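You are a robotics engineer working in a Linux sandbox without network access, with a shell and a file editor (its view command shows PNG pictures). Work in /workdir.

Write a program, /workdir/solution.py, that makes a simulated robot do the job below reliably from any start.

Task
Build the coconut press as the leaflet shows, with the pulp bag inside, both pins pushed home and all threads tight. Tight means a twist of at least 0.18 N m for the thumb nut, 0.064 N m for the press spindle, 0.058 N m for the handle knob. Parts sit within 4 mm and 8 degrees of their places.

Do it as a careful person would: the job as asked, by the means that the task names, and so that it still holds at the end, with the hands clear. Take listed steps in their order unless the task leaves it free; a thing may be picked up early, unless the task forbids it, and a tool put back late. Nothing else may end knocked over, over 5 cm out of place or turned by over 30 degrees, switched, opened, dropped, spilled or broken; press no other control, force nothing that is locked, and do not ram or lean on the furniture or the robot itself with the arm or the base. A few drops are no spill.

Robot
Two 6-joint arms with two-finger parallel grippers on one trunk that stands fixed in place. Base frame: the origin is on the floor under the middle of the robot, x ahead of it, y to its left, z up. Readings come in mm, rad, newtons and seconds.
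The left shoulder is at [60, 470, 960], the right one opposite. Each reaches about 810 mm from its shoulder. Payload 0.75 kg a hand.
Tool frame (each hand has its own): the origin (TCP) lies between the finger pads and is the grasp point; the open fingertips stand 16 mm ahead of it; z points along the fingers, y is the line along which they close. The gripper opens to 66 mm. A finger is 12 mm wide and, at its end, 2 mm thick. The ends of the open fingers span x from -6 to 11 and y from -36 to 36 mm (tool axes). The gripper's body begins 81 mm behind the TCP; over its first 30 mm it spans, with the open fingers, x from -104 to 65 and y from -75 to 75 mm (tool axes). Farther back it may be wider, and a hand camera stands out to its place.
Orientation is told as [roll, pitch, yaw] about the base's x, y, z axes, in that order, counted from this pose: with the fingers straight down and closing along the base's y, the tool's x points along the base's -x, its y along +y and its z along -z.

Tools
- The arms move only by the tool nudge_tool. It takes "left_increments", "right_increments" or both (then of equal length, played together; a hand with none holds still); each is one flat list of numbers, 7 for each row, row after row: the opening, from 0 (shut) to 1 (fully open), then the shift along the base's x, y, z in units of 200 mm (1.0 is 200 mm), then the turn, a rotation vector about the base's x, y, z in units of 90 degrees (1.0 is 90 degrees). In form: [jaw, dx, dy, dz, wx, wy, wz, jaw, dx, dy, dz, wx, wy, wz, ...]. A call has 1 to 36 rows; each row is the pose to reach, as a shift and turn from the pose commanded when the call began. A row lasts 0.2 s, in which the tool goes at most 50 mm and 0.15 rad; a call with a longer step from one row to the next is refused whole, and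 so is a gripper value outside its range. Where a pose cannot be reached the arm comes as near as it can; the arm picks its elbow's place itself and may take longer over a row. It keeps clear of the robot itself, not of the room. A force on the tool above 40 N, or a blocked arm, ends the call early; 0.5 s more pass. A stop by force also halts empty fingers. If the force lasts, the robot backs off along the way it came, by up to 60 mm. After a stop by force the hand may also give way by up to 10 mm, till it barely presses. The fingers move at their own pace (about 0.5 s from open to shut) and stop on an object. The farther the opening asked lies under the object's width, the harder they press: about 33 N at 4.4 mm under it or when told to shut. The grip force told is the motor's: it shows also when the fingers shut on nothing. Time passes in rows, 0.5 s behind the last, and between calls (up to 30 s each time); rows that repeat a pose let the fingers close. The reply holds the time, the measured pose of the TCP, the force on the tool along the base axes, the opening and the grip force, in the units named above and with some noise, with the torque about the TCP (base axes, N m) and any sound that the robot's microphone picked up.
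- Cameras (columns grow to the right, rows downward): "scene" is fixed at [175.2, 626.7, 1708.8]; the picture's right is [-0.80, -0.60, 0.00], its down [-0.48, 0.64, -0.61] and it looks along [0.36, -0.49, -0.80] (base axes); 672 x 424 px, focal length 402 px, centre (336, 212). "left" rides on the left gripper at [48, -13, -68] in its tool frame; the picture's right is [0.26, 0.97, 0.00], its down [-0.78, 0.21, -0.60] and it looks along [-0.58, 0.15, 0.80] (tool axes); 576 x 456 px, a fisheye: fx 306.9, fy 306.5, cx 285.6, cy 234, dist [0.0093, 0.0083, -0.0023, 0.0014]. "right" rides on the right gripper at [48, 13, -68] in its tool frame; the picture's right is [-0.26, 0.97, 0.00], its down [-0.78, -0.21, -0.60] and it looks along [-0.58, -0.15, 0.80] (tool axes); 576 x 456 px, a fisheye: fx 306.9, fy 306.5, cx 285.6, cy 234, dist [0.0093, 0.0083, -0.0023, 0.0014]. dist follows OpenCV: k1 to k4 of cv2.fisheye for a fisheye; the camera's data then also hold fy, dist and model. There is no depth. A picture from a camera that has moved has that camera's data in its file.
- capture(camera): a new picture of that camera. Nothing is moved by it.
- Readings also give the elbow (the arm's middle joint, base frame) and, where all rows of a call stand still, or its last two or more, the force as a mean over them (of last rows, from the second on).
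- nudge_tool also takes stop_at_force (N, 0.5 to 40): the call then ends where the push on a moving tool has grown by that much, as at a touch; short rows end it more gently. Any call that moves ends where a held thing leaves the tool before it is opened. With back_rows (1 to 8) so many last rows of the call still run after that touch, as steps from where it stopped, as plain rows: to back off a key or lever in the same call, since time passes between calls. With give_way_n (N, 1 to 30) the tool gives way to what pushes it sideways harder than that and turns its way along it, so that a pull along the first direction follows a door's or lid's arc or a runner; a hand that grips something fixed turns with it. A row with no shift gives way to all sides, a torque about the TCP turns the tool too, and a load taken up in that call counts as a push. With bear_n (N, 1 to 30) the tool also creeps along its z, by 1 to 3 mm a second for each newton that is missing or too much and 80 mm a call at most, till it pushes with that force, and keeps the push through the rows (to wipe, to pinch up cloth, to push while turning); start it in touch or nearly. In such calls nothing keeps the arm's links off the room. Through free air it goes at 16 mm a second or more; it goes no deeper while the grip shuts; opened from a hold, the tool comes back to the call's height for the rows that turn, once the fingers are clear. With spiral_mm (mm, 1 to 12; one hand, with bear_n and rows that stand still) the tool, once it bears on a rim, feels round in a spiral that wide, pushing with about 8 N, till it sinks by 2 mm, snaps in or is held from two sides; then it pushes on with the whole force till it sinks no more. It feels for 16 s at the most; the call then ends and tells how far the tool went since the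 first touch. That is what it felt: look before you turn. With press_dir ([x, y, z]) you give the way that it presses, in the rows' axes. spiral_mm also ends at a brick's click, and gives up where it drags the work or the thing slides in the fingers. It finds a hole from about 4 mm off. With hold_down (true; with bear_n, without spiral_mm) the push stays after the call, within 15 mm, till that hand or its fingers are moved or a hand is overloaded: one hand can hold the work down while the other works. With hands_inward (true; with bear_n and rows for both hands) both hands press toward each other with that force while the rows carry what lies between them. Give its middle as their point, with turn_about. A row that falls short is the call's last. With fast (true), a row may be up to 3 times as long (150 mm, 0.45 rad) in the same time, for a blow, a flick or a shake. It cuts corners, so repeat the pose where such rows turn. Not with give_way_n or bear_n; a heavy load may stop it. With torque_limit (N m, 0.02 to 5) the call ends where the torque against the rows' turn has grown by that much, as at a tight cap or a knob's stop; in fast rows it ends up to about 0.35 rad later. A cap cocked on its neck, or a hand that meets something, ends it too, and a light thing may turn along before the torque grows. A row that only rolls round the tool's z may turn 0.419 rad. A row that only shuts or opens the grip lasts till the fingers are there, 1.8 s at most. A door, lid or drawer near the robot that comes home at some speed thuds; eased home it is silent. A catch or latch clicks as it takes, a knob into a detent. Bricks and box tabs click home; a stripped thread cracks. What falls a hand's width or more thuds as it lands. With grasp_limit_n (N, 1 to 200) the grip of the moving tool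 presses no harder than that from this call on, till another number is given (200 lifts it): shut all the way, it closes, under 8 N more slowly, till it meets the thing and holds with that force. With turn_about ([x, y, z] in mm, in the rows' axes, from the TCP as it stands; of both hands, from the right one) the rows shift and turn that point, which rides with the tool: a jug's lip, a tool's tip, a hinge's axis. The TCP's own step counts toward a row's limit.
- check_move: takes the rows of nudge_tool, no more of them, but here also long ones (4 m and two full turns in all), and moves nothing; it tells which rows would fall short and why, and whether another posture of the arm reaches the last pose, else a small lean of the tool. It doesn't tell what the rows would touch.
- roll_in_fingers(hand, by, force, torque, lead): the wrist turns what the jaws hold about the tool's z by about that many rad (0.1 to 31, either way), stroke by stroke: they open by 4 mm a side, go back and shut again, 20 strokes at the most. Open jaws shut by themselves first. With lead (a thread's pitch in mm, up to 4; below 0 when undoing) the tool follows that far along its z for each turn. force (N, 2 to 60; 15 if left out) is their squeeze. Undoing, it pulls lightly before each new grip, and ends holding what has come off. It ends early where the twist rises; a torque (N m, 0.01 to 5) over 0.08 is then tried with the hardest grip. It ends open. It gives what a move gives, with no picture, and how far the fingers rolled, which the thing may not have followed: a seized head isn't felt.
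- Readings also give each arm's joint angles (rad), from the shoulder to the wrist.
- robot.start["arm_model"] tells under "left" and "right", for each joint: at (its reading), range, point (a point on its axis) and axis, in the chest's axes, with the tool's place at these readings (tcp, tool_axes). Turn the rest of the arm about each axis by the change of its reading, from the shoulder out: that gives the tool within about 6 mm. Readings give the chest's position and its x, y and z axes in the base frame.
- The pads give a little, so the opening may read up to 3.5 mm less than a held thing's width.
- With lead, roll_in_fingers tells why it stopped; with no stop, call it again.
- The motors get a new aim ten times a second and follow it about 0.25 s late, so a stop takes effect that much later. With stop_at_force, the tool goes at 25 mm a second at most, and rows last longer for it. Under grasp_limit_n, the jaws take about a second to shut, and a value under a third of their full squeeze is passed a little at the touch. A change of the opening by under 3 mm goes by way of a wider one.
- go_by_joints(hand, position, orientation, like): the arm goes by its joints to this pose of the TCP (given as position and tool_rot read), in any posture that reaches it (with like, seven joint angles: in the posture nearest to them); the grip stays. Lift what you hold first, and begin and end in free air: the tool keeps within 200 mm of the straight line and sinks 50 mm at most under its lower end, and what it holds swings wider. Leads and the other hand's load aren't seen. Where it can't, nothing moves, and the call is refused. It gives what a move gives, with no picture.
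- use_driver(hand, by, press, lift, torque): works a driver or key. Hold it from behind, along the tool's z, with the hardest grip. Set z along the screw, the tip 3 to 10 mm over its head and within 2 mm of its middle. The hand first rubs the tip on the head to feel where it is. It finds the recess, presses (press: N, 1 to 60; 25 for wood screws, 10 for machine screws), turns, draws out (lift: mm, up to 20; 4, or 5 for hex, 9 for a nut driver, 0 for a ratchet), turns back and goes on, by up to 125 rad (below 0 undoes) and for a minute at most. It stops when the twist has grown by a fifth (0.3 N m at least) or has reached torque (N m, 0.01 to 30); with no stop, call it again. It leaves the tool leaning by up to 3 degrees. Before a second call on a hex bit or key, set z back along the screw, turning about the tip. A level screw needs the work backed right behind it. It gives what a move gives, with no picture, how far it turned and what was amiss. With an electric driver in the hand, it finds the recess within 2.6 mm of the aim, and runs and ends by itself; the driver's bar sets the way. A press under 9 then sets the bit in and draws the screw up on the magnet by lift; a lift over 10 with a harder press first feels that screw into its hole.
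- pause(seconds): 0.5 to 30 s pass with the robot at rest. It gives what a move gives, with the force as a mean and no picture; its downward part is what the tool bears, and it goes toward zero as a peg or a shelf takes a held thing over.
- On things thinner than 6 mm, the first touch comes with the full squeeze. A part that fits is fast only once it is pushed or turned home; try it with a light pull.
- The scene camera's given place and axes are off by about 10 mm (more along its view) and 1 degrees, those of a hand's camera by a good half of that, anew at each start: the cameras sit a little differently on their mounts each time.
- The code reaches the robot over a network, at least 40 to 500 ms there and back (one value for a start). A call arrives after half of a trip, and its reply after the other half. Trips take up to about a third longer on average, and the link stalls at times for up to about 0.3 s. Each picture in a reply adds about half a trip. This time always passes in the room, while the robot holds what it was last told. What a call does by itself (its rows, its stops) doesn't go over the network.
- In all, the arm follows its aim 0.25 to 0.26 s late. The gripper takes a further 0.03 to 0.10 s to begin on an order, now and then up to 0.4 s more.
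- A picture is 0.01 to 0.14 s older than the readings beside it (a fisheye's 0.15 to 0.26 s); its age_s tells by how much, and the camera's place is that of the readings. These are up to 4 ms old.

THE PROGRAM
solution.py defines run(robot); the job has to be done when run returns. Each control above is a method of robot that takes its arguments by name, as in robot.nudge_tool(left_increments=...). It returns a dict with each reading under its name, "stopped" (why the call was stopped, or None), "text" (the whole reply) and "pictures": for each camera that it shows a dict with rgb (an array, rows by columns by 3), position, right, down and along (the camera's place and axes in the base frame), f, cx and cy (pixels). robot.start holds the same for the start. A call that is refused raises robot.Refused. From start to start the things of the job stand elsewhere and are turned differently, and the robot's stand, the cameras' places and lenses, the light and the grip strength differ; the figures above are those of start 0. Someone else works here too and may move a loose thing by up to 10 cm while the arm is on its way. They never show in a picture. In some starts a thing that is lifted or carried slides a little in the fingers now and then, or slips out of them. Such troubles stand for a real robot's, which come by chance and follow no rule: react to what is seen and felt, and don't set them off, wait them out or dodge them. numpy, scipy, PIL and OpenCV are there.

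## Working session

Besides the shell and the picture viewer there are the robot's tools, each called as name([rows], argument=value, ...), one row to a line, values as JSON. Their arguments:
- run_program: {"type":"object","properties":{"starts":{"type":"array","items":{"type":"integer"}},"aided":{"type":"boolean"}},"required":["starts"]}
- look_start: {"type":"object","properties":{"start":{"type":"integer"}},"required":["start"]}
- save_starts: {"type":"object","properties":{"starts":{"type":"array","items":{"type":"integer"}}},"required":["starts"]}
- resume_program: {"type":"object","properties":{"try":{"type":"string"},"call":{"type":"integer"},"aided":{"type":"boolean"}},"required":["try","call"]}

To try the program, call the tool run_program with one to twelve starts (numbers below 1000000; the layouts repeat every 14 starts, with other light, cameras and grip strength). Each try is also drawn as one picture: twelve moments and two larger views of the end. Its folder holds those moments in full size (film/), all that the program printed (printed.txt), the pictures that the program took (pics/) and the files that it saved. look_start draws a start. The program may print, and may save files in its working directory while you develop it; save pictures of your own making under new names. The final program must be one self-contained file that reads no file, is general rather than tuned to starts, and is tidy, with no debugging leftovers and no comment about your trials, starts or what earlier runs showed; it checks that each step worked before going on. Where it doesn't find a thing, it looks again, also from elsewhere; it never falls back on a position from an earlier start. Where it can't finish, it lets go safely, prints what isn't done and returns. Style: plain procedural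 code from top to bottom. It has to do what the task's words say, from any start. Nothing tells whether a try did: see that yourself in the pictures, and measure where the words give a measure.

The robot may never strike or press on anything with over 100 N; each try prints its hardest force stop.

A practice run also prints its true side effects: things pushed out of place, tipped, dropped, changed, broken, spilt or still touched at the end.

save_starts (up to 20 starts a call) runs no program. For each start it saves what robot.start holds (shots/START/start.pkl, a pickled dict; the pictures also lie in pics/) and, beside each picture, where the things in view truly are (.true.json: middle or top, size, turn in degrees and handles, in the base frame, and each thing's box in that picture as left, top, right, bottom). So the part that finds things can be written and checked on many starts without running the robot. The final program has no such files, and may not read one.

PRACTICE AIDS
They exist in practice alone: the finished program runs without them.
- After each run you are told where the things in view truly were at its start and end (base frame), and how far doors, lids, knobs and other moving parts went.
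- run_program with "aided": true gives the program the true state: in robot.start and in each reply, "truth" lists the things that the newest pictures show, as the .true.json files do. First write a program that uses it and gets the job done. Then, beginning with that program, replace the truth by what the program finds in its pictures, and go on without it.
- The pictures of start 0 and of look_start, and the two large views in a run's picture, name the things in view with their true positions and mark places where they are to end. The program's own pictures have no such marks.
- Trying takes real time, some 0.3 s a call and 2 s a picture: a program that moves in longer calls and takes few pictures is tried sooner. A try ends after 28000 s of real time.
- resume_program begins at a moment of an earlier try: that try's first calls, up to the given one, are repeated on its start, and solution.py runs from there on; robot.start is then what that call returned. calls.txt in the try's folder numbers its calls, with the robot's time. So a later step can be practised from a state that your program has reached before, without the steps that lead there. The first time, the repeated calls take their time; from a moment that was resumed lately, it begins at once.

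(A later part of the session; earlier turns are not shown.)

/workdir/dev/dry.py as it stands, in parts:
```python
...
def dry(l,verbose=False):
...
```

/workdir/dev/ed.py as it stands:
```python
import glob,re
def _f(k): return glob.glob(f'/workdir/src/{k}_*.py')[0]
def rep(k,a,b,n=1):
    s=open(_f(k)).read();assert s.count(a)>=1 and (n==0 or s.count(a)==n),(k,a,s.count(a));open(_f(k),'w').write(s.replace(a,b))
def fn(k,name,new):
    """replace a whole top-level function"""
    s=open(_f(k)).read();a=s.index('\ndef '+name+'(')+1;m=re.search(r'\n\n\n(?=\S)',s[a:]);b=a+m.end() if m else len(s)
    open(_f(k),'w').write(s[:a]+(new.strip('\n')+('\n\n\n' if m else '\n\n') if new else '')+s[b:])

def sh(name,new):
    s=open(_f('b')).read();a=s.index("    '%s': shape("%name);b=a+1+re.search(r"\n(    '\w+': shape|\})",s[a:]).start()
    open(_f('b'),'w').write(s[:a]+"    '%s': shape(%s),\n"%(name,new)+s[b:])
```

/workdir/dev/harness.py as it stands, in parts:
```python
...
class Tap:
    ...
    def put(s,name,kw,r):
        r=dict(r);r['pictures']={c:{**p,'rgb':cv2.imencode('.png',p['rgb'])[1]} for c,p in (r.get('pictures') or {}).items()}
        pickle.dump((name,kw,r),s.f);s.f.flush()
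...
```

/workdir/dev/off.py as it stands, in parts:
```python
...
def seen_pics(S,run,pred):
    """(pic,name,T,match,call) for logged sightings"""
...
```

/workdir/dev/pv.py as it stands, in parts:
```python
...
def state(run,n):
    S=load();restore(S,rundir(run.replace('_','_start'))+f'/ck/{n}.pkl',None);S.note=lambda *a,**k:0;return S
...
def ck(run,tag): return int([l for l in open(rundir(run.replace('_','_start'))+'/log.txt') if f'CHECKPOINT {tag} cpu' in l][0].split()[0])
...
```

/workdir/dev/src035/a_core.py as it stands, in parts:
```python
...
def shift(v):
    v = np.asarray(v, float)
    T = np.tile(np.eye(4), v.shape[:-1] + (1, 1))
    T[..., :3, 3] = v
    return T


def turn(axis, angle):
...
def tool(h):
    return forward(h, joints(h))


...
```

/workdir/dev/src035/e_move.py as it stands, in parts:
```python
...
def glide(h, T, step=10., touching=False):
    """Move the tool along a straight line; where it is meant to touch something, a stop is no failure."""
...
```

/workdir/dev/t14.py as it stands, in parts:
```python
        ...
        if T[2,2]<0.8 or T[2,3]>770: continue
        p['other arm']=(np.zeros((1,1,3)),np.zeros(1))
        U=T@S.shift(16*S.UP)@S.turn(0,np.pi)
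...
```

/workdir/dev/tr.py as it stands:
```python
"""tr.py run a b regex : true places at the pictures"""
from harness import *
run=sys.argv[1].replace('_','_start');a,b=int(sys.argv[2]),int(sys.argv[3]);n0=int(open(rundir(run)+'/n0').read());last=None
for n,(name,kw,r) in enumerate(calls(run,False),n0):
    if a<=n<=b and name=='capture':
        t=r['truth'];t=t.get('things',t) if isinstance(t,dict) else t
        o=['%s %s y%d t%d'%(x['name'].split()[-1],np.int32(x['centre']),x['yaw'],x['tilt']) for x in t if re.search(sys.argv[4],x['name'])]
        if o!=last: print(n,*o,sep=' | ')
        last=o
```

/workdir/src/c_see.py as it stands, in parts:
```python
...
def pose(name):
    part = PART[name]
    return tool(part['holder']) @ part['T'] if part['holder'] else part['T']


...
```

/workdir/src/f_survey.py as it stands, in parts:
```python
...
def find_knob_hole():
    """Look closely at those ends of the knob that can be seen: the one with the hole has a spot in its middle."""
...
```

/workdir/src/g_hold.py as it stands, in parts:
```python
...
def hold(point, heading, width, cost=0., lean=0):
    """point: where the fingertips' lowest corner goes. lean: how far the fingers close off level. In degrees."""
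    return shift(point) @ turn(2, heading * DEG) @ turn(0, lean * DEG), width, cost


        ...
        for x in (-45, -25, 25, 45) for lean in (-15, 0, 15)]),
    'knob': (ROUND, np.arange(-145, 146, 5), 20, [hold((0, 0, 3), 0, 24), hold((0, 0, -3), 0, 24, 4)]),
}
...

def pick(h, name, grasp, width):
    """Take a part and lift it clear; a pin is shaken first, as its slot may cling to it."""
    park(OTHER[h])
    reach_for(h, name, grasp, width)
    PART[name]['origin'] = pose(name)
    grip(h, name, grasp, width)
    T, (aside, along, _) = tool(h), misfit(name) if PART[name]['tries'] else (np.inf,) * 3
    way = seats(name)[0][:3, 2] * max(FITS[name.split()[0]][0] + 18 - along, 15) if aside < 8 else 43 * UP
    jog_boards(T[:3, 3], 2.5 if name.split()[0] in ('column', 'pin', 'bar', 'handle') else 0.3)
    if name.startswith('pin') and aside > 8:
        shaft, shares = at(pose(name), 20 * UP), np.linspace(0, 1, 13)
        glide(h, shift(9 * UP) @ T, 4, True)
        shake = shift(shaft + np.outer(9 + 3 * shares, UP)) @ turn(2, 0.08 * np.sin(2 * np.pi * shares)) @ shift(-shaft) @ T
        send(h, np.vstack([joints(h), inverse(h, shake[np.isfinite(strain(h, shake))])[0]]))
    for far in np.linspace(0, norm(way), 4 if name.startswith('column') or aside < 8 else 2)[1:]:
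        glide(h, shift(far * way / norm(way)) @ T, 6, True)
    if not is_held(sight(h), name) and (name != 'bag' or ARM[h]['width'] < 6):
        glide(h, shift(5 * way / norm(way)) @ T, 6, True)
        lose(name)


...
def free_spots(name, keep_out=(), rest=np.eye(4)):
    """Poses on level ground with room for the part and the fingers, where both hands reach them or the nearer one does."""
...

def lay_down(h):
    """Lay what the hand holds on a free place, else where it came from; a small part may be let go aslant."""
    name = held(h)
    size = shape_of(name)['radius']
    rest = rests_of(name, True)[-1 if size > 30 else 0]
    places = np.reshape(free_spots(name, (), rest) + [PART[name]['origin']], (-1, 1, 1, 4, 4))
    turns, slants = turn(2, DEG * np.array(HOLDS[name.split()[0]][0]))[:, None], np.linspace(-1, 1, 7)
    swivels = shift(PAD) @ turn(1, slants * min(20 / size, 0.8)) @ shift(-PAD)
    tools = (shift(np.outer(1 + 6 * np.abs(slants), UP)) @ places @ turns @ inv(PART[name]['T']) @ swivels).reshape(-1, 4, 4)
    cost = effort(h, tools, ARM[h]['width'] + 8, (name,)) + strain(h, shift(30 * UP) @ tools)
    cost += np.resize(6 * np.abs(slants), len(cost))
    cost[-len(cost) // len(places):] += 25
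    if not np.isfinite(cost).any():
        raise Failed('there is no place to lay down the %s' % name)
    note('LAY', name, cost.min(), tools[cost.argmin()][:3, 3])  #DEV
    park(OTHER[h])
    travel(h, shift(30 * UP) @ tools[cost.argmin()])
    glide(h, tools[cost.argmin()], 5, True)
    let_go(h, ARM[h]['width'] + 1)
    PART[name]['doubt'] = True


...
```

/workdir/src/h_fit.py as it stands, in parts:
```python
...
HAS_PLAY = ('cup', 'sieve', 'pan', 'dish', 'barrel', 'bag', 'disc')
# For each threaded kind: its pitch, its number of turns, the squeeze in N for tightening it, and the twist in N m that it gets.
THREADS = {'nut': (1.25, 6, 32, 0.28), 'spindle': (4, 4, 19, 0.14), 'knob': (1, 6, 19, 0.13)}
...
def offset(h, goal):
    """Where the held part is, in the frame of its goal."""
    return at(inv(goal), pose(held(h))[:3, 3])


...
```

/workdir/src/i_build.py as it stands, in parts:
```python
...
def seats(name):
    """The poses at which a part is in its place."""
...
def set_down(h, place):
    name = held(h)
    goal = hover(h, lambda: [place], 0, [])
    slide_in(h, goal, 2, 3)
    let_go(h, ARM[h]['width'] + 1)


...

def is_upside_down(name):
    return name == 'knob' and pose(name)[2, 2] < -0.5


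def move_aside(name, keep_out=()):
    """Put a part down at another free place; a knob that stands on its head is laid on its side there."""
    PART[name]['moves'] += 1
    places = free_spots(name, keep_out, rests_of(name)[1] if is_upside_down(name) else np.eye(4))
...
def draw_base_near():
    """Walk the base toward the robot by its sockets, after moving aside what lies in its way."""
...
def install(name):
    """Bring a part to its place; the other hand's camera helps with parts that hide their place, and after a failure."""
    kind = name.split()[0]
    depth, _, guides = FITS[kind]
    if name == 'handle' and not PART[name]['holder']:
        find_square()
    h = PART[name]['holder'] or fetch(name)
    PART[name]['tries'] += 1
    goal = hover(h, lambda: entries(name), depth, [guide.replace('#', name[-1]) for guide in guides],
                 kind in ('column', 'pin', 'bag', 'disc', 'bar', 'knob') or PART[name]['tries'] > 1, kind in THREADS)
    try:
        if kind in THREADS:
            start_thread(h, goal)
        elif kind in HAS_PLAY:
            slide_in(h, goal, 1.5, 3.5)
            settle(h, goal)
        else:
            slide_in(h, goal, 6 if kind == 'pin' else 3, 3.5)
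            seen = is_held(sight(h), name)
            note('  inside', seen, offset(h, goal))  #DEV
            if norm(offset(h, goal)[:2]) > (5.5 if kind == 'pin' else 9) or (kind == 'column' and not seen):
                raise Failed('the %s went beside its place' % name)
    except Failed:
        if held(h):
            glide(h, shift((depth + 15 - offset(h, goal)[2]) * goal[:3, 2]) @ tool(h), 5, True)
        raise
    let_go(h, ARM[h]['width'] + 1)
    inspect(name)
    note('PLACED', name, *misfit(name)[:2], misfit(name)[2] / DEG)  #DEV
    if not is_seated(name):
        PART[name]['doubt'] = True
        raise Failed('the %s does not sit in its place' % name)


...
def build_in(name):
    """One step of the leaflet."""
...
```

```bash
cd /workdir/dev; cat mk.py | head -30; python - <<'E'
from ed import *
rep('g',"hold((0, 0, -3), 0, 24, 4)","hold((0, 0, -0.5), 0, 24, 2)")
rep('i','''def is_upside_down(name):
    return name == 'knob' and pose(name)[2, 2] < -0.5


''','')
rep('g','''def lay_down(h):
    """Lay what the hand holds on a free place, else where it came from; a small part may be let go aslant."""
''','''def is_upside_down(name):
    return name == 'knob' and pose(name)[2, 2] < -0.5


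def lay_down(h, places=()):
    """Lay what the hand holds on a given or free place, else where it came from; a small part may be let go aslant."""
''')
rep('g',"[-1 if size > 30 else 0]","[-1 if size > 30 or is_upside_down(name) else 0]")
rep('g',"np.reshape(free_spots(name, (), rest) + [","np.reshape((places or free_spots(name, (), rest)) + [")
rep('i','''    pick(h, name, grasp, width)
    set_down(h, place)
''','''    pick(h, name, grasp, width)
    if place[2, 2] > 0.5:
        set_down(h, place)
    else:
        lay_down(h, [place])
''')
E
./L 035_113 1147 1275 'saw washer|slide|wigg|FAIL|grip|grasp|saw col' | cut -c1-100 | head -90; python tr.py 035_113 1147 1240 'washer|column' | cut -c1-200 | head -20; python v.py 035_113:1160,1163,1186,1203,1209,1212 z=1.6 r=170
```

```text
import sys,re
from harness import source
src=source()
if sys.argv[1]=='dev':
    h=open('/workdir/dev/harness.py').read()
    h=re.sub(r"def source\(\):.*",lambda m:"def source(): return "+repr(src),h,count=1)
    out=h+"""
@guarded
def run(robot):
    S=load('sol.py');tap=Tap(robot,S);S.RIG['check']=tap.checkpoint;S.run(tap);tap.checkpoint('end')
"""
else:
    out=''.join(l for l in src.splitlines(True) if '#DEV' not in l)
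    out=re.sub(r'\n+(?=# -----)','\n\n\n',out);out=re.sub(r'\n{4,}','\n\n\n',out).rstrip()+'\n'
open(sys.argv[2] if sys.argv[2:] else '/workdir/solution.py','w').write(out);compile(out,'s','exec');print(len(out.splitlines()),'lines')
1147 grasp washer 1 [('left', inf, 70), ('right', 4.5, 45)]
1151 saw washer 1 0.90 chi 1 [-2. 0.5 0.] [0.8 0.8 0.]
1154 saw washer 1 0.92 chi 0 [-0.2 0.3 -0.3] [0.2 0.1 0.]
1166 grip washer 1 20.10 21.60 [-0. 0. 1.2]
1168 saw washer 1 0.81 chi 2 [-1. 0.8 2.2] [-0.1 0.2 0.]
1172 saw washer 1 0.73 chi 0 [0. 0.1 -0.4] [-1.2 0.6 0.]
1172 saw washer 1 0.76 chi 0 [0.2 0.4 -0.1] [-0.1 0. 0.]
1172 saw column 1 0.83 chi 0 [0.3 -0. 0.2] [-0. 0.1 -0.]
1174 saw washer 1 0.84 chi 0 [0.2 0.3 -0.1] [-0.1 0.1 -0.]
1174 saw column 1 0.79 chi 0 [0. 0.1 0.2] [-0. -0. 0.]
1176 saw washer 1 0.92 chi 0 [0.3 0.5 -0.1] [-0. 0. -0.]
1176 saw column 1 0.68 chi 0 [-0.2 0.1 0.] [-0. -0. 0.]
1181 slide [-0.4 1.8 23.1] 18.03
1182 wiggled [-0.8 0.5 23.2]
1183 slide [-1.6 1.2 22.1] 16.18
1185 saw washer 1 0.59 chi 5 [-0.7 -1.2 -3.] [-0.5 0.4 -0.]
1185 saw washer 1 0.65 chi 1 [0.3 0.5 2.8] [-2.7 1.3 0.]
1187 wiggled [0.2 -0.3 20.5]
1188 slide [-0.9 0.9 20.4] 13.52
1189 wiggled [-0.7 0.9 20.4]
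1190 slide [-1.3 0.2 20.3] 13.41
1191 wiggled [-1.8 1.1 20.3]
1192 slide [-1.1 0.2 17.4] 13.33
1193 slide [-1.4 0.5 14.6] 10.39
1194 slide [-0.8 0.2 9.8] 7.61
1195 slide [-0.7 1.7 9.] 2.76
1196 FAILED the washer 1 does not go in 
1199 saw washer 1 0.50 chi 1 [0.5 0.6 1.1] [1. -0.8 0.]
1199 saw washer 1 0.85 chi 6 [-1.3 -1.2 4.6] [-9.9 9.8 -0.]
1199 saw washer 1 0.92 chi 0 [-0.2 -0.2 0.1] [-0.3 0.2 0.1]
1199 saw column 1 0.86 chi 0 [0.3 -0.1 0.] [0. 0.1 -0.]
1203 saw column 1 0.79 chi 1 [-0.4 -0.2 0.5] [0.2 -0.2 0.]
1205 saw washer 1 0.41 chi 3 [4.3 4.2 -0.5] [0.1 -0.3 -0.1]
1205 saw column 1 0.55 chi 0 [0. 0. -0.1] [-0. 0.1 0.]
1205 FAILED the washer 1 swung in the fingers 
1212 saw washer 1 0.81 chi 0 [-0.1 -0.1 -0.1] [-0.3 0.1 0.]
1212 saw washer 1 0.78 chi 0 [-0. -0. -0.] [-0.1 -0. 0.]
1212 saw column 1 0.71 chi 0 [-0.1 0.1 0.1] [-0. 0. -0.]
1215 saw washer 1 0.47 chi 4 [5.8 3. -0.5] [0.1 -0.4 -0.1]
1215 saw column 1 0.78 chi 0 [0.1 0.1 -0.] [0. 0. -0.]
1217 saw washer 1 0.33 chi 0 [0. 0.2 -0.2] [0. 0.1 0.]
1217 saw column 1 0.82 chi 0 [0.8 0.3 0.] [0. -0.2 -0.]
1219 saw washer 1 0.34 chi 0 [-0.1 0.1 -0.1] [-0. 0. 0.]
1219 saw column 1 0.44 chi 1 [-0.5 -0.2 -0.] [-0. -0. 0.]
1223 saw washer 1 0.30 chi 0 [-0. 0.1 -0.2] [0. 0. 0.]
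1223 saw column 1 0.40 chi 0 [0.1 -0. 0.] [-0. 0.1 0.]
1225 slide [-0.5 0.4 20.8] 19.32
1226 slide [-1.4 0.4 20.6] 13.81
1227 wiggled [-0.5 -0.5 20.5]
1228 slide [-0.8 0.4 20.6] 13.53
1230 saw washer 1 0.75 chi 0 [0. 0. 0.2] [-0.1 0.3 -0.]
1232 wiggled [-0.9 0. 20.9]
1233 slide [-1.2 0.4 20.9] 13.94
1234 wiggled [-1.1 0.4 20.9]
1235 slide [-1.2 0.1 20.9] 13.91
1236 wiggled [-1.3 -0.1 20.7]
1237 slide [-0.8 0.3 20.8] 13.74
1238 FAILED the washer 1 does not go in 
1245 saw washer 1 0.81 chi 0 [0. -0. 0.3] [-0.2 -0.2 0.]
1245 saw washer 1 0.81 chi 0 [0. -0. 0.] [-0.1 -0.1 0.]
1245 saw column 1 0.66 chi 0 [-0.3 -0. 0.2] [-0.1 -0.1 0.]
1248 saw washer 1 0.22 chi 0 [-0.9 -0.7 0.1] [-0. 0. -0.1]
1248 saw column 1 0.73 chi 0 [-0.2 -0.2 0.1] [-0. -0. 0.]
1250 saw washer 1 0.48 chi 0 [1.3 0.7 -0.2] [-0. 0. 0.]
1250 saw column 1 0.51 chi 0 [-0. 0.1 -0.2] [-0. 0.2 0.]
1252 saw washer 1 0.42 chi 0 [-0.1 -0.1 0.1] [-0. 0.1 -0.]
1252 saw column 1 0.63 chi 0 [0.1 0. -0.] [-0. 0. -0.]
1257 saw washer 1 0.38 chi 0 [-0.1 -0.1 0.1] [-0. 0. -0.]
1257 saw column 1 0.49 chi 0 [0. -0. -0.] [0. 0. -0.]
1262 slide [-0.9 0. 21.2] 19.46
1263 slide [-1.7 0.1 20.9] 14.24
1264 wiggled [-0.4 -0.3 20.9]
1265 slide [-0.9 -0. 20.9] 13.91
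1267 saw washer 1 0.85 chi 0 [-0. -0. 0.1] [0. -0. 0.]
1269 wiggled [-1.5 0.5 20.1]
1270 slide [-1.1 1.1 20.1] 13.12
1271 wiggled [-0.9 0.6 19.9]
1272 slide [-1. 0.9 19.7] 12.93
1273 wiggled [-1.1 -0.2 19.5]
1274 slide [-0.9 0.6 19.8] 12.54
1275 FAILED the washer 1 does not go in 
1147 | column [447  96 849] y-91 t0 | column [445 -94 849] y-91 t0 | washer [ 383 -299  753] y-89 t0
1151 | column [447  96 849] y-91 t0 | washer [ 374 -411  751] y-172 t67 | column [445 -94 849] y-91 t0 | washer [ 383 -299  753] y-89 t0
1154 | column [447  96 849] y-91 t0 | column [445 -94 849] y-91 t0 | washer [ 383 -299  753] y-89 t0
1168 | column [447  96 849] y-91 t0 | column [445 -94 849] y-91 t0 | washer [ 379 -294  794] y-100 t0
1172 | column [447  96 849] y-91 t0 | column [445 -94 849] y-91 t0 | washer [448 106 958] y-175 t0
1174 | column [447  96 849] y-91 t0 | column [445 -94 849] y-91 t0 | washer [452 103 950] y-175 t1
1176 | column [447  96 849] y-91 t0 | column [445 -94 849] y-91 t0 | washer [450 104 948] y-175 t2
1185 | column [447  96 849] y-91 t0 | column [445 -94 849] y-91 t0 | washer [450 101 943] y-177 t25
1199 | column [448  96 850] y-91 t1 | column [445 -94 849] y-91 t0 | washer [449 101 959] y151 t65
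1203 | column [448  96 850] y-91 t1 | washer [ 374 -411  751] y-172 t67 | column [445 -94 849] y-91 t0 | washer [452 101 948] y158 t51
1205 | column [448  96 850] y-91 t1 | column [445 -94 849] y-91 t0 | washer [452 101 949] y158 t51
1212 | column [448  96 850] y-91 t1 | column [445 -94 849] y-91 t0 | washer [453  98 958] y143 t51
1215 | column [448  96 850] y-91 t1 | washer [ 374 -411  751] y-172 t67 | column [445 -94 849] y-91 t0 | washer [452  98 947] y143 t51
1217 | column [448  96 850] y-91 t1 | column [445 -94 849] y-91 t0 | washer [453  98 948] y143 t51
1219 | column [446  96 850] y-91 t1 | column [444 -94 850] y-90 t1 | washer [446  96 943] y144 t51
1223 | column [446  96 850] y-91 t1 | column [445 -94 849] y-90 t0 | washer [447  95 943] y143 t51
1230 | column [446  95 850] y-91 t1 | column [445 -94 849] y-90 t0 | washer [448  95 942] y144 t51
```

View /workdir/pics/a.png

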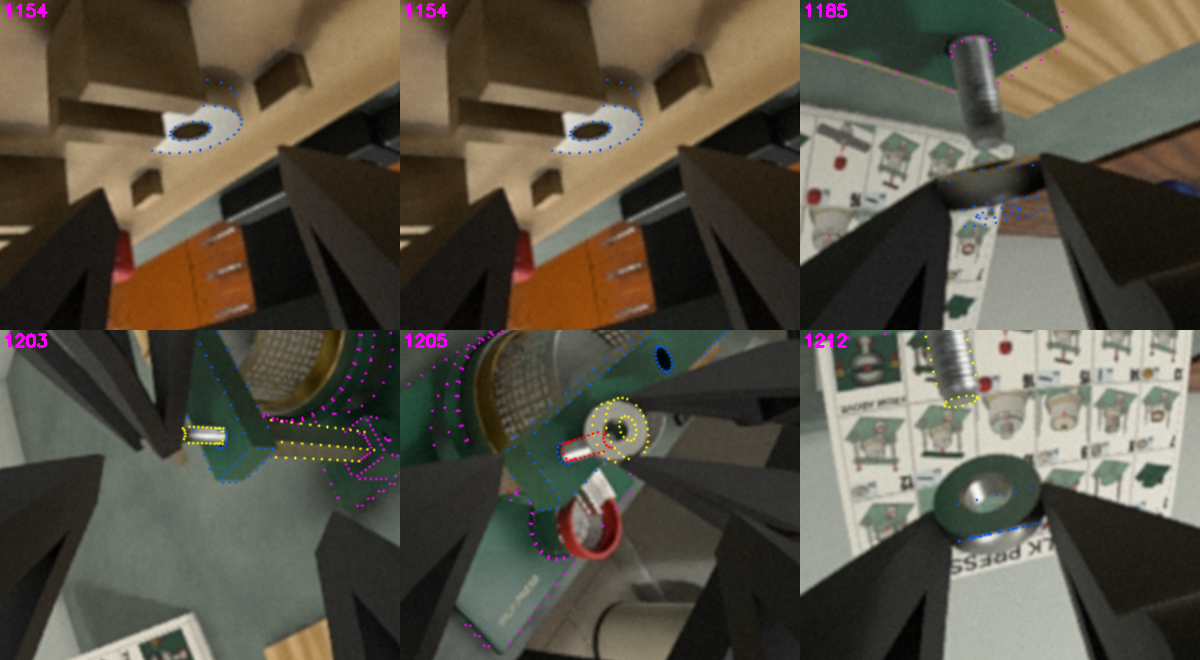

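```bash
cd /workdir/dev; grep -n "^SMALL" ../src/d_find.py; python - <<'E'
from ed import *
rep('i',"kind in ('column', 'pin', 'bag', 'disc', 'bar', 'knob') or","kind in ('column', 'pin', 'bag', 'disc', 'bar', 'washer', 'knob') or")
rep('i','''            glide(h, shift((depth + 15 - offset(h, goal)[2]) * goal[:3, 2]) @ tool(h), 5, True)
''','''            glide(h, shift((depth + 15 - offset(h, goal)[2]) * goal[:3, 2]) @ tool(h), 5, True)
            if kind in SWIVELLING and PART[name]['tries'] % 2 == 0:
                lay_down(h)
''')
rep('h',"""# For each threaded kind:""","""# These may swing between the pads unseen, so they are gripped anew after two failures.
SWIVELLING = ('pin', 'washer', 'nut', 'knob')
# For each threaded kind:""")
E
python mk.py final /tmp/fin.py; python -m pyflakes /tmp/fin.py 2>&1 | head; python - <<'E'
import ast,builtins,symtable,re
src=open('/tmp/fin.py').read()
g={};exec(compile(src,'f','exec'),g)
def walk(t):
    for s in t.get_symbols():
        if s.is_global() and s.is_referenced() and s.get_name() not in g and not hasattr(builtins,s.get_name()): print('UNDEFINED',t.get_name(),s.get_name())
    for c in t.get_children(): walk(c)
walk(symtable.symtable(src,'f','exec'))
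for n in g:
    if not n.startswith('__') and len(re.findall(r'\b%s\b'%n,src))<2: print('unused',n)
print(sorted(set(re.findall(r"RIG(?:\[|\.get\()'(\w+)'",src))), max(map(len,src.splitlines())))
E
grep -n "note(\|open(\|pickle\|truth\|print(" /tmp/fin.py; grep -n '#DEV' ../src/*.py | grep -v 'note(' | cut -c1-170; sed -n 1,40p /tmp/fin.py; sed -n 1,45p dry.py
```

```text
3:SMALL = ('washer', 'nut', 'knob')
2375 lines
python3.13: No module named pyflakes
UNDEFINED top y
UNDEFINED top z
UNDEFINED top r
UNDEFINED top c
UNDEFINED top e
UNDEFINED top n
UNDEFINED top x
UNDEFINED top s
UNDEFINED top xs
UNDEFINED top h
UNDEFINED top a
UNDEFINED top lean
['first_yaw', 'front', 'random', 'reply', 'robot', 'swapped', 'uncovered', 'wall'] 143
2370:        print('Stopped: %s. Not done: %s.' % (trouble, ', '.join(to_do)))
2375:        print('The hands are not clear: %s.' % trouble)
../src/a_core.py:41:    pass  #DEV
../src/i_build.py:422:        RIG.get('check', lambda *a: 0)('screw ' + name)  #DEV
../src/i_build.py:466:        RIG['check']('drag')  #DEV
../src/i_build.py:468:        RIG['drawn'] = 1  #DEV
../src/i_build.py:470:            RIG['check'](name)  #DEV
../src/i_build.py:474:            PART[name]['tight'] = True  #DEV
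"""Build the coconut press with two arms, guided by the two hand cameras.

Lengths are in mm, angles in rad, poses are 4 x 4 matrices. The arms are read with an error of some degrees, so one
Kalman filter keeps the errors of both arms and the poses of all parts, fed by fitting edge models to the pictures.
"""
import cv2
import numpy as np
from scipy.spatial.transform import Rotation

HANDS = ('left', 'right')
OTHER = {'left': 'right', 'right': 'left'}
SIDE = {'left': -1, 'right': 1}
SHOULDER = {'left': np.array([60., 470, 960]), 'right': np.array([60., -470, 960])}
ELBOW_OFFSET, LINK, WRIST_TO_TCP, FULL_OPEN = 59.55, 300., 199.74, 66.
JOINT_LOW = np.array([-0.9, -1.3, 0.2, -2.3, 0.22, -2.9])
JOINT_HIGH = np.array([1.7, 1.21, 2.85, 2.3, 2.08, 2.9])
JOINT_STIFFNESS = np.array([200., 265, 227, 78, 37, 10.4]) * 1000
JOINT_PLAY = np.array([2., 1.6, 2, 3, 3, 4]) / 1000
JOINT_FRICTION = np.array([2.4, 6.5, 6, 2.4, 3.2, 2.8]) / 1000
SAG = np.array([[0, 54, 0, 0, 0, 0], [0, 46.5, 18.5, 0, 0, 0], [0, 22, 9, 41, 23.5, 0]]) / 1e6
LEARN_LIMIT = np.array([[1, 6, 3, 1, 1, 1], [1.5, 6, 3, 1, 1, 1]]) / 1000
WEIGHTS = {'column': 1, 'pan': 0.9, 'dish': 1.1, 'barrel': 1.2, 'bag': 1.5, 'disc': 0.8, 'bar': 2}
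REACH = 597.
PAD = np.array([3., 0, 9])
TABLE = 740.
DEG = np.pi / 180
UP = np.array([0., 0, 1])
inv, norm = np.linalg.inv, np.linalg.norm

RIG = {}
ARM = {}
PART = {}
FILTER = {}


class Failed(Exception):
    """A step did not work."""


# ---------------------------------------------------------------- poses and kinematics
"""planner only: perfect arm, parts where the survey found them"""
from off import *
def dry(l,verbose=False):
    S=load();sv(S,l);P,F,_=pickle.load(open(f'st{l}.pkl','rb'));S.PART.update(P);S.FILTER.update(F);S.FILTER['x']*=0;log=[];S.note=lambda *a,**k:(log.append(a),verbose and print(fmt(a)))
    S.RIG.update(random=np.random.default_rng(0),swapped=bool(S.pose('base')[0,0]>0),first_yaw=S.yaw_of(S.pose('base')))
    for n,p in P.items():
        p['lost']=p.get('score',1)<.3 or (n.startswith('washer') and p['score']<.36);p['built']=False;p['tries']=p['moves']=0;p['slack']=0;p['doubt']=False
        if n.startswith('column'): p['T']=S.shift((*p['T'][:2,3],750))@S.turn(2,np.pi/2)
    for h in S.HANDS: S.ARM[h].update(read=S.inverse(h,S.tool_pose((260,-430*S.SIDE[h],1050),0,0))[0],width=66,jaw=66,load=0,exact=True)
    def send(h,path,*a,**k):
        assert np.isfinite(path).all();far=S.inverse(h,S.forward(h,path))[1].max();far>593 and log.append(('far',far,[f.line[:22] for f in traceback.extract_stack()][-3]));((path<S.JOINT_LOW-.03)|(path>S.JOINT_HIGH+.03)).any() and log.append(('far',999,''));S.ARM[h]['read']=path[-1];return True
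    def jaw(h,o,f=0): S.ARM[h].update(jaw=o,width=o or sys._getframe(1).f_locals.get('width',25))
    def slide(h,goal,*a,**k): S.glide(h,goal@S.inv(S.PART[S.held(h)]['T']))
    S.send,S.set_jaw,S.snap,S.observe,S.trim,S.slide_in=send,jaw,lambda h:dict(hand=h,tool=S.tool(h)),lambda *a,**k:True,lambda *a,**k:0,slide
    S.spot=S.is_held=lambda *a:True;S.has_swung=S.find_knob_hole=lambda *a:False
    def locate(n,*a):
        f=sys._getframe(1).f_locals
        if 'socket' in f:
            T=S.shift(-.8*f['moved'])@S.pose(n);S.PART[n]['doubt']=False;k=np.r_[f['socket'],0];a=S.at(T,k)+f['way'];b=S.at(T,k*(-1,1,1))+.15*f['way'];d=(a-b)*np.sign(k[0]);S.PART[n]['T']=S.shift(a)@S.turn(2,np.arctan2(d[1],d[0]))@S.shift(-k);log.append(('pull',))
        if 'local' in f:
            T=f['result'].copy();T[2,3]=min(T[2,3],S.ground(S.apply(T,.7*S.shape_of(n)['edges'][:,:3])[:,:2]).max()+1+9*(T[2,3]>755));S.PART[n]['T']=T
        return True
    S.locate=locate;S.start_thread=lambda h,g:slide(h,g);S.fit=lambda *a:(0,0,np.random.rand())
    S.twist_on=lambda h:.3*(S.misfit(sys._getframe(1).f_locals['name'])[1]<.5)
    return S,log
if __name__=='__main__':
  for l in eval(sys.argv[1]):
    S,log=dry(l,len(sys.argv)>2);out=[];t0=time.time()
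    for n in ['drag']*hasattr(S,'draw_base_near')+S.ORDER:
        log.clear();S.PART.get(n,{})['lost']=False
        try:
            if n=='drag': S.draw_base_near();out.append('%s%d>%d x%d%s'%(np.int32(S.pose('base')[:2,3]),S.RIG['first_yaw']/S.DEG,S.yaw_of(S.pose('base'))/S.DEG,log.count(('pull',)),[a[1] for a in log if a[0]=='clear']));continue
            if n[-1]=='1': S.PART[n[:-1]+'2']['lost']=False;S.pair_up(n[:-2])
            S.build_in(n);out.append(''.join('D' for a in log if a[0]=='DRAW')+''.join('(%s)'%a[1] for a in log if a[0]=='clear')+n[:4].strip()+n[-1:]*n[-1].isdigit()+':'+''.join('%s%.0f'%(a[3][0],a[2]) for a in log if a[0]=='PLAN')+''.join('/%s%.0f,%.0f'%(a[1][0],*a[2:]) for a in log if a[0]=='STROKE')+''.join('^%d%s'%a[1:] for a in sorted(a for a in log if a[0]=='far')[-1:]))
        except Exception as e:
            out.append('!%s<%s>'%(n,short(e).split(' @')[-1].split()[-1] if 'Failed' in short(e) else short(e)))
            if n!='drag': S.put(n,S.seats(n)[0],S.LOOSE)
            for h in S.HANDS: S.ARM[h]['read']=S.inverse(h,S.tool_pose((260,-430*S.SIDE[h],1050),0,0))[0]
    print(l,*out,round(time.time()-t0))
```

```bash
cd /workdir/dev; (timeout 100 python dry.py "[0]" > o1.txt 2>&1 &) ; timeout 100 python - <<'E'
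from dry import *
S,log=dry(10)
S.draw_base_near()
for n in S.ORDER[:-1]: S.put(n,S.seats(n)[0],S.LOOSE);S.PART[n]['built']=True
S.PART['knob']['T']=S.shift((614,-437,757))@S.turn(0,np.pi);log.clear()
S.build_in('knob');print([a[:4] for a in log if a[0] in('LAY','PLAN','clear','STROKE','TIGHT','PLACED')])
from pv import state,ck
for r,c in(('035_122',1404),('035_124',1205),('035_123',1497)):
    S=state(r,ck(r,'knob'))
    p,name,T,m,n=seen_pics(S,r.replace('_','_start'),lambda s:s[1]=='knob' and s[0]==c)[-1];p['other arm']=(np.zeros((1,1,3)),np.zeros(1))
    S.PART['knob']['T']=T;S.travel=lambda *a:0;S.snap=lambda h:p;S.steadied=lambda p:p;S.observe=lambda *a:0;S.note=lambda *a,**k:print(a)
    S.find_knob_hole();print(r,S.pose('knob')[2,2:],S.is_upside_down('knob'))
E
sleep 5; cat o1.txt; python mk.py final; rm -rf src036; cp -r ../src src036
```

```text
[('clear', 'knob'), ('LAY', 'knob', np.float64(0.5050741646638998), array([ 448.3, -500. ,  758. ])), ('PLAN', 'knob', np.float64(6.051341390858486), 'pick'), ('PLACED', 'knob', np.float64(2.715870032521088e-14), np.float64(1.1368683772161603e-13)), ('STROKE', 'left', np.float64(35.00000000000001), np.float64(105.0)), ('TIGHT', 'knob', np.True_, np.float64(2.6645352591003757e-14))]
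('KNOB HOLE', np.float64(0.0), np.float64(0.16387342873096686), array([-0., -0.,  1.]))
035_122 [ -1.  758.3] True
('KNOB HOLE', np.float64(0.0), np.float64(-0.12977989383899471), array([0. , 0.1, 1. ]))
035_124 [  1.  749.1] False
('KNOB HOLE', np.float64(0.0), np.float64(-0.30951858089911116), array([-0.6,  0. ,  0.8]))
035_123 [  0.8 746.4] False
2375 lines
```

```bash
sleep 12; cat /workdir/dev/o1.txt; cmp /tmp/fin.py /workdir/solution.py && echo same
```

```text
0 [490  16]6>7 x2['bag', 'washer 2', 'knob'] colu1:h6 colu2:p3 !pin 1<KeyError: 'read' @ build_in:417 install:326 hover:60 look:19 measure:268> !pin 2<KeyError: 'read' @ build_in:417 install:326 hover:60 look:19 measure:268> cup:h8 siev:p5 pan:p2 dish:p3 barr:p1 bag:p2 disc:p2 DDDbar:p7 wash1:p7 wash2:p3 nut1:c9p6/l40,75 nut2:p3/l0,300 spin:p5/l35,120 hand:p4 knob:p3/l40,120 28
same
```

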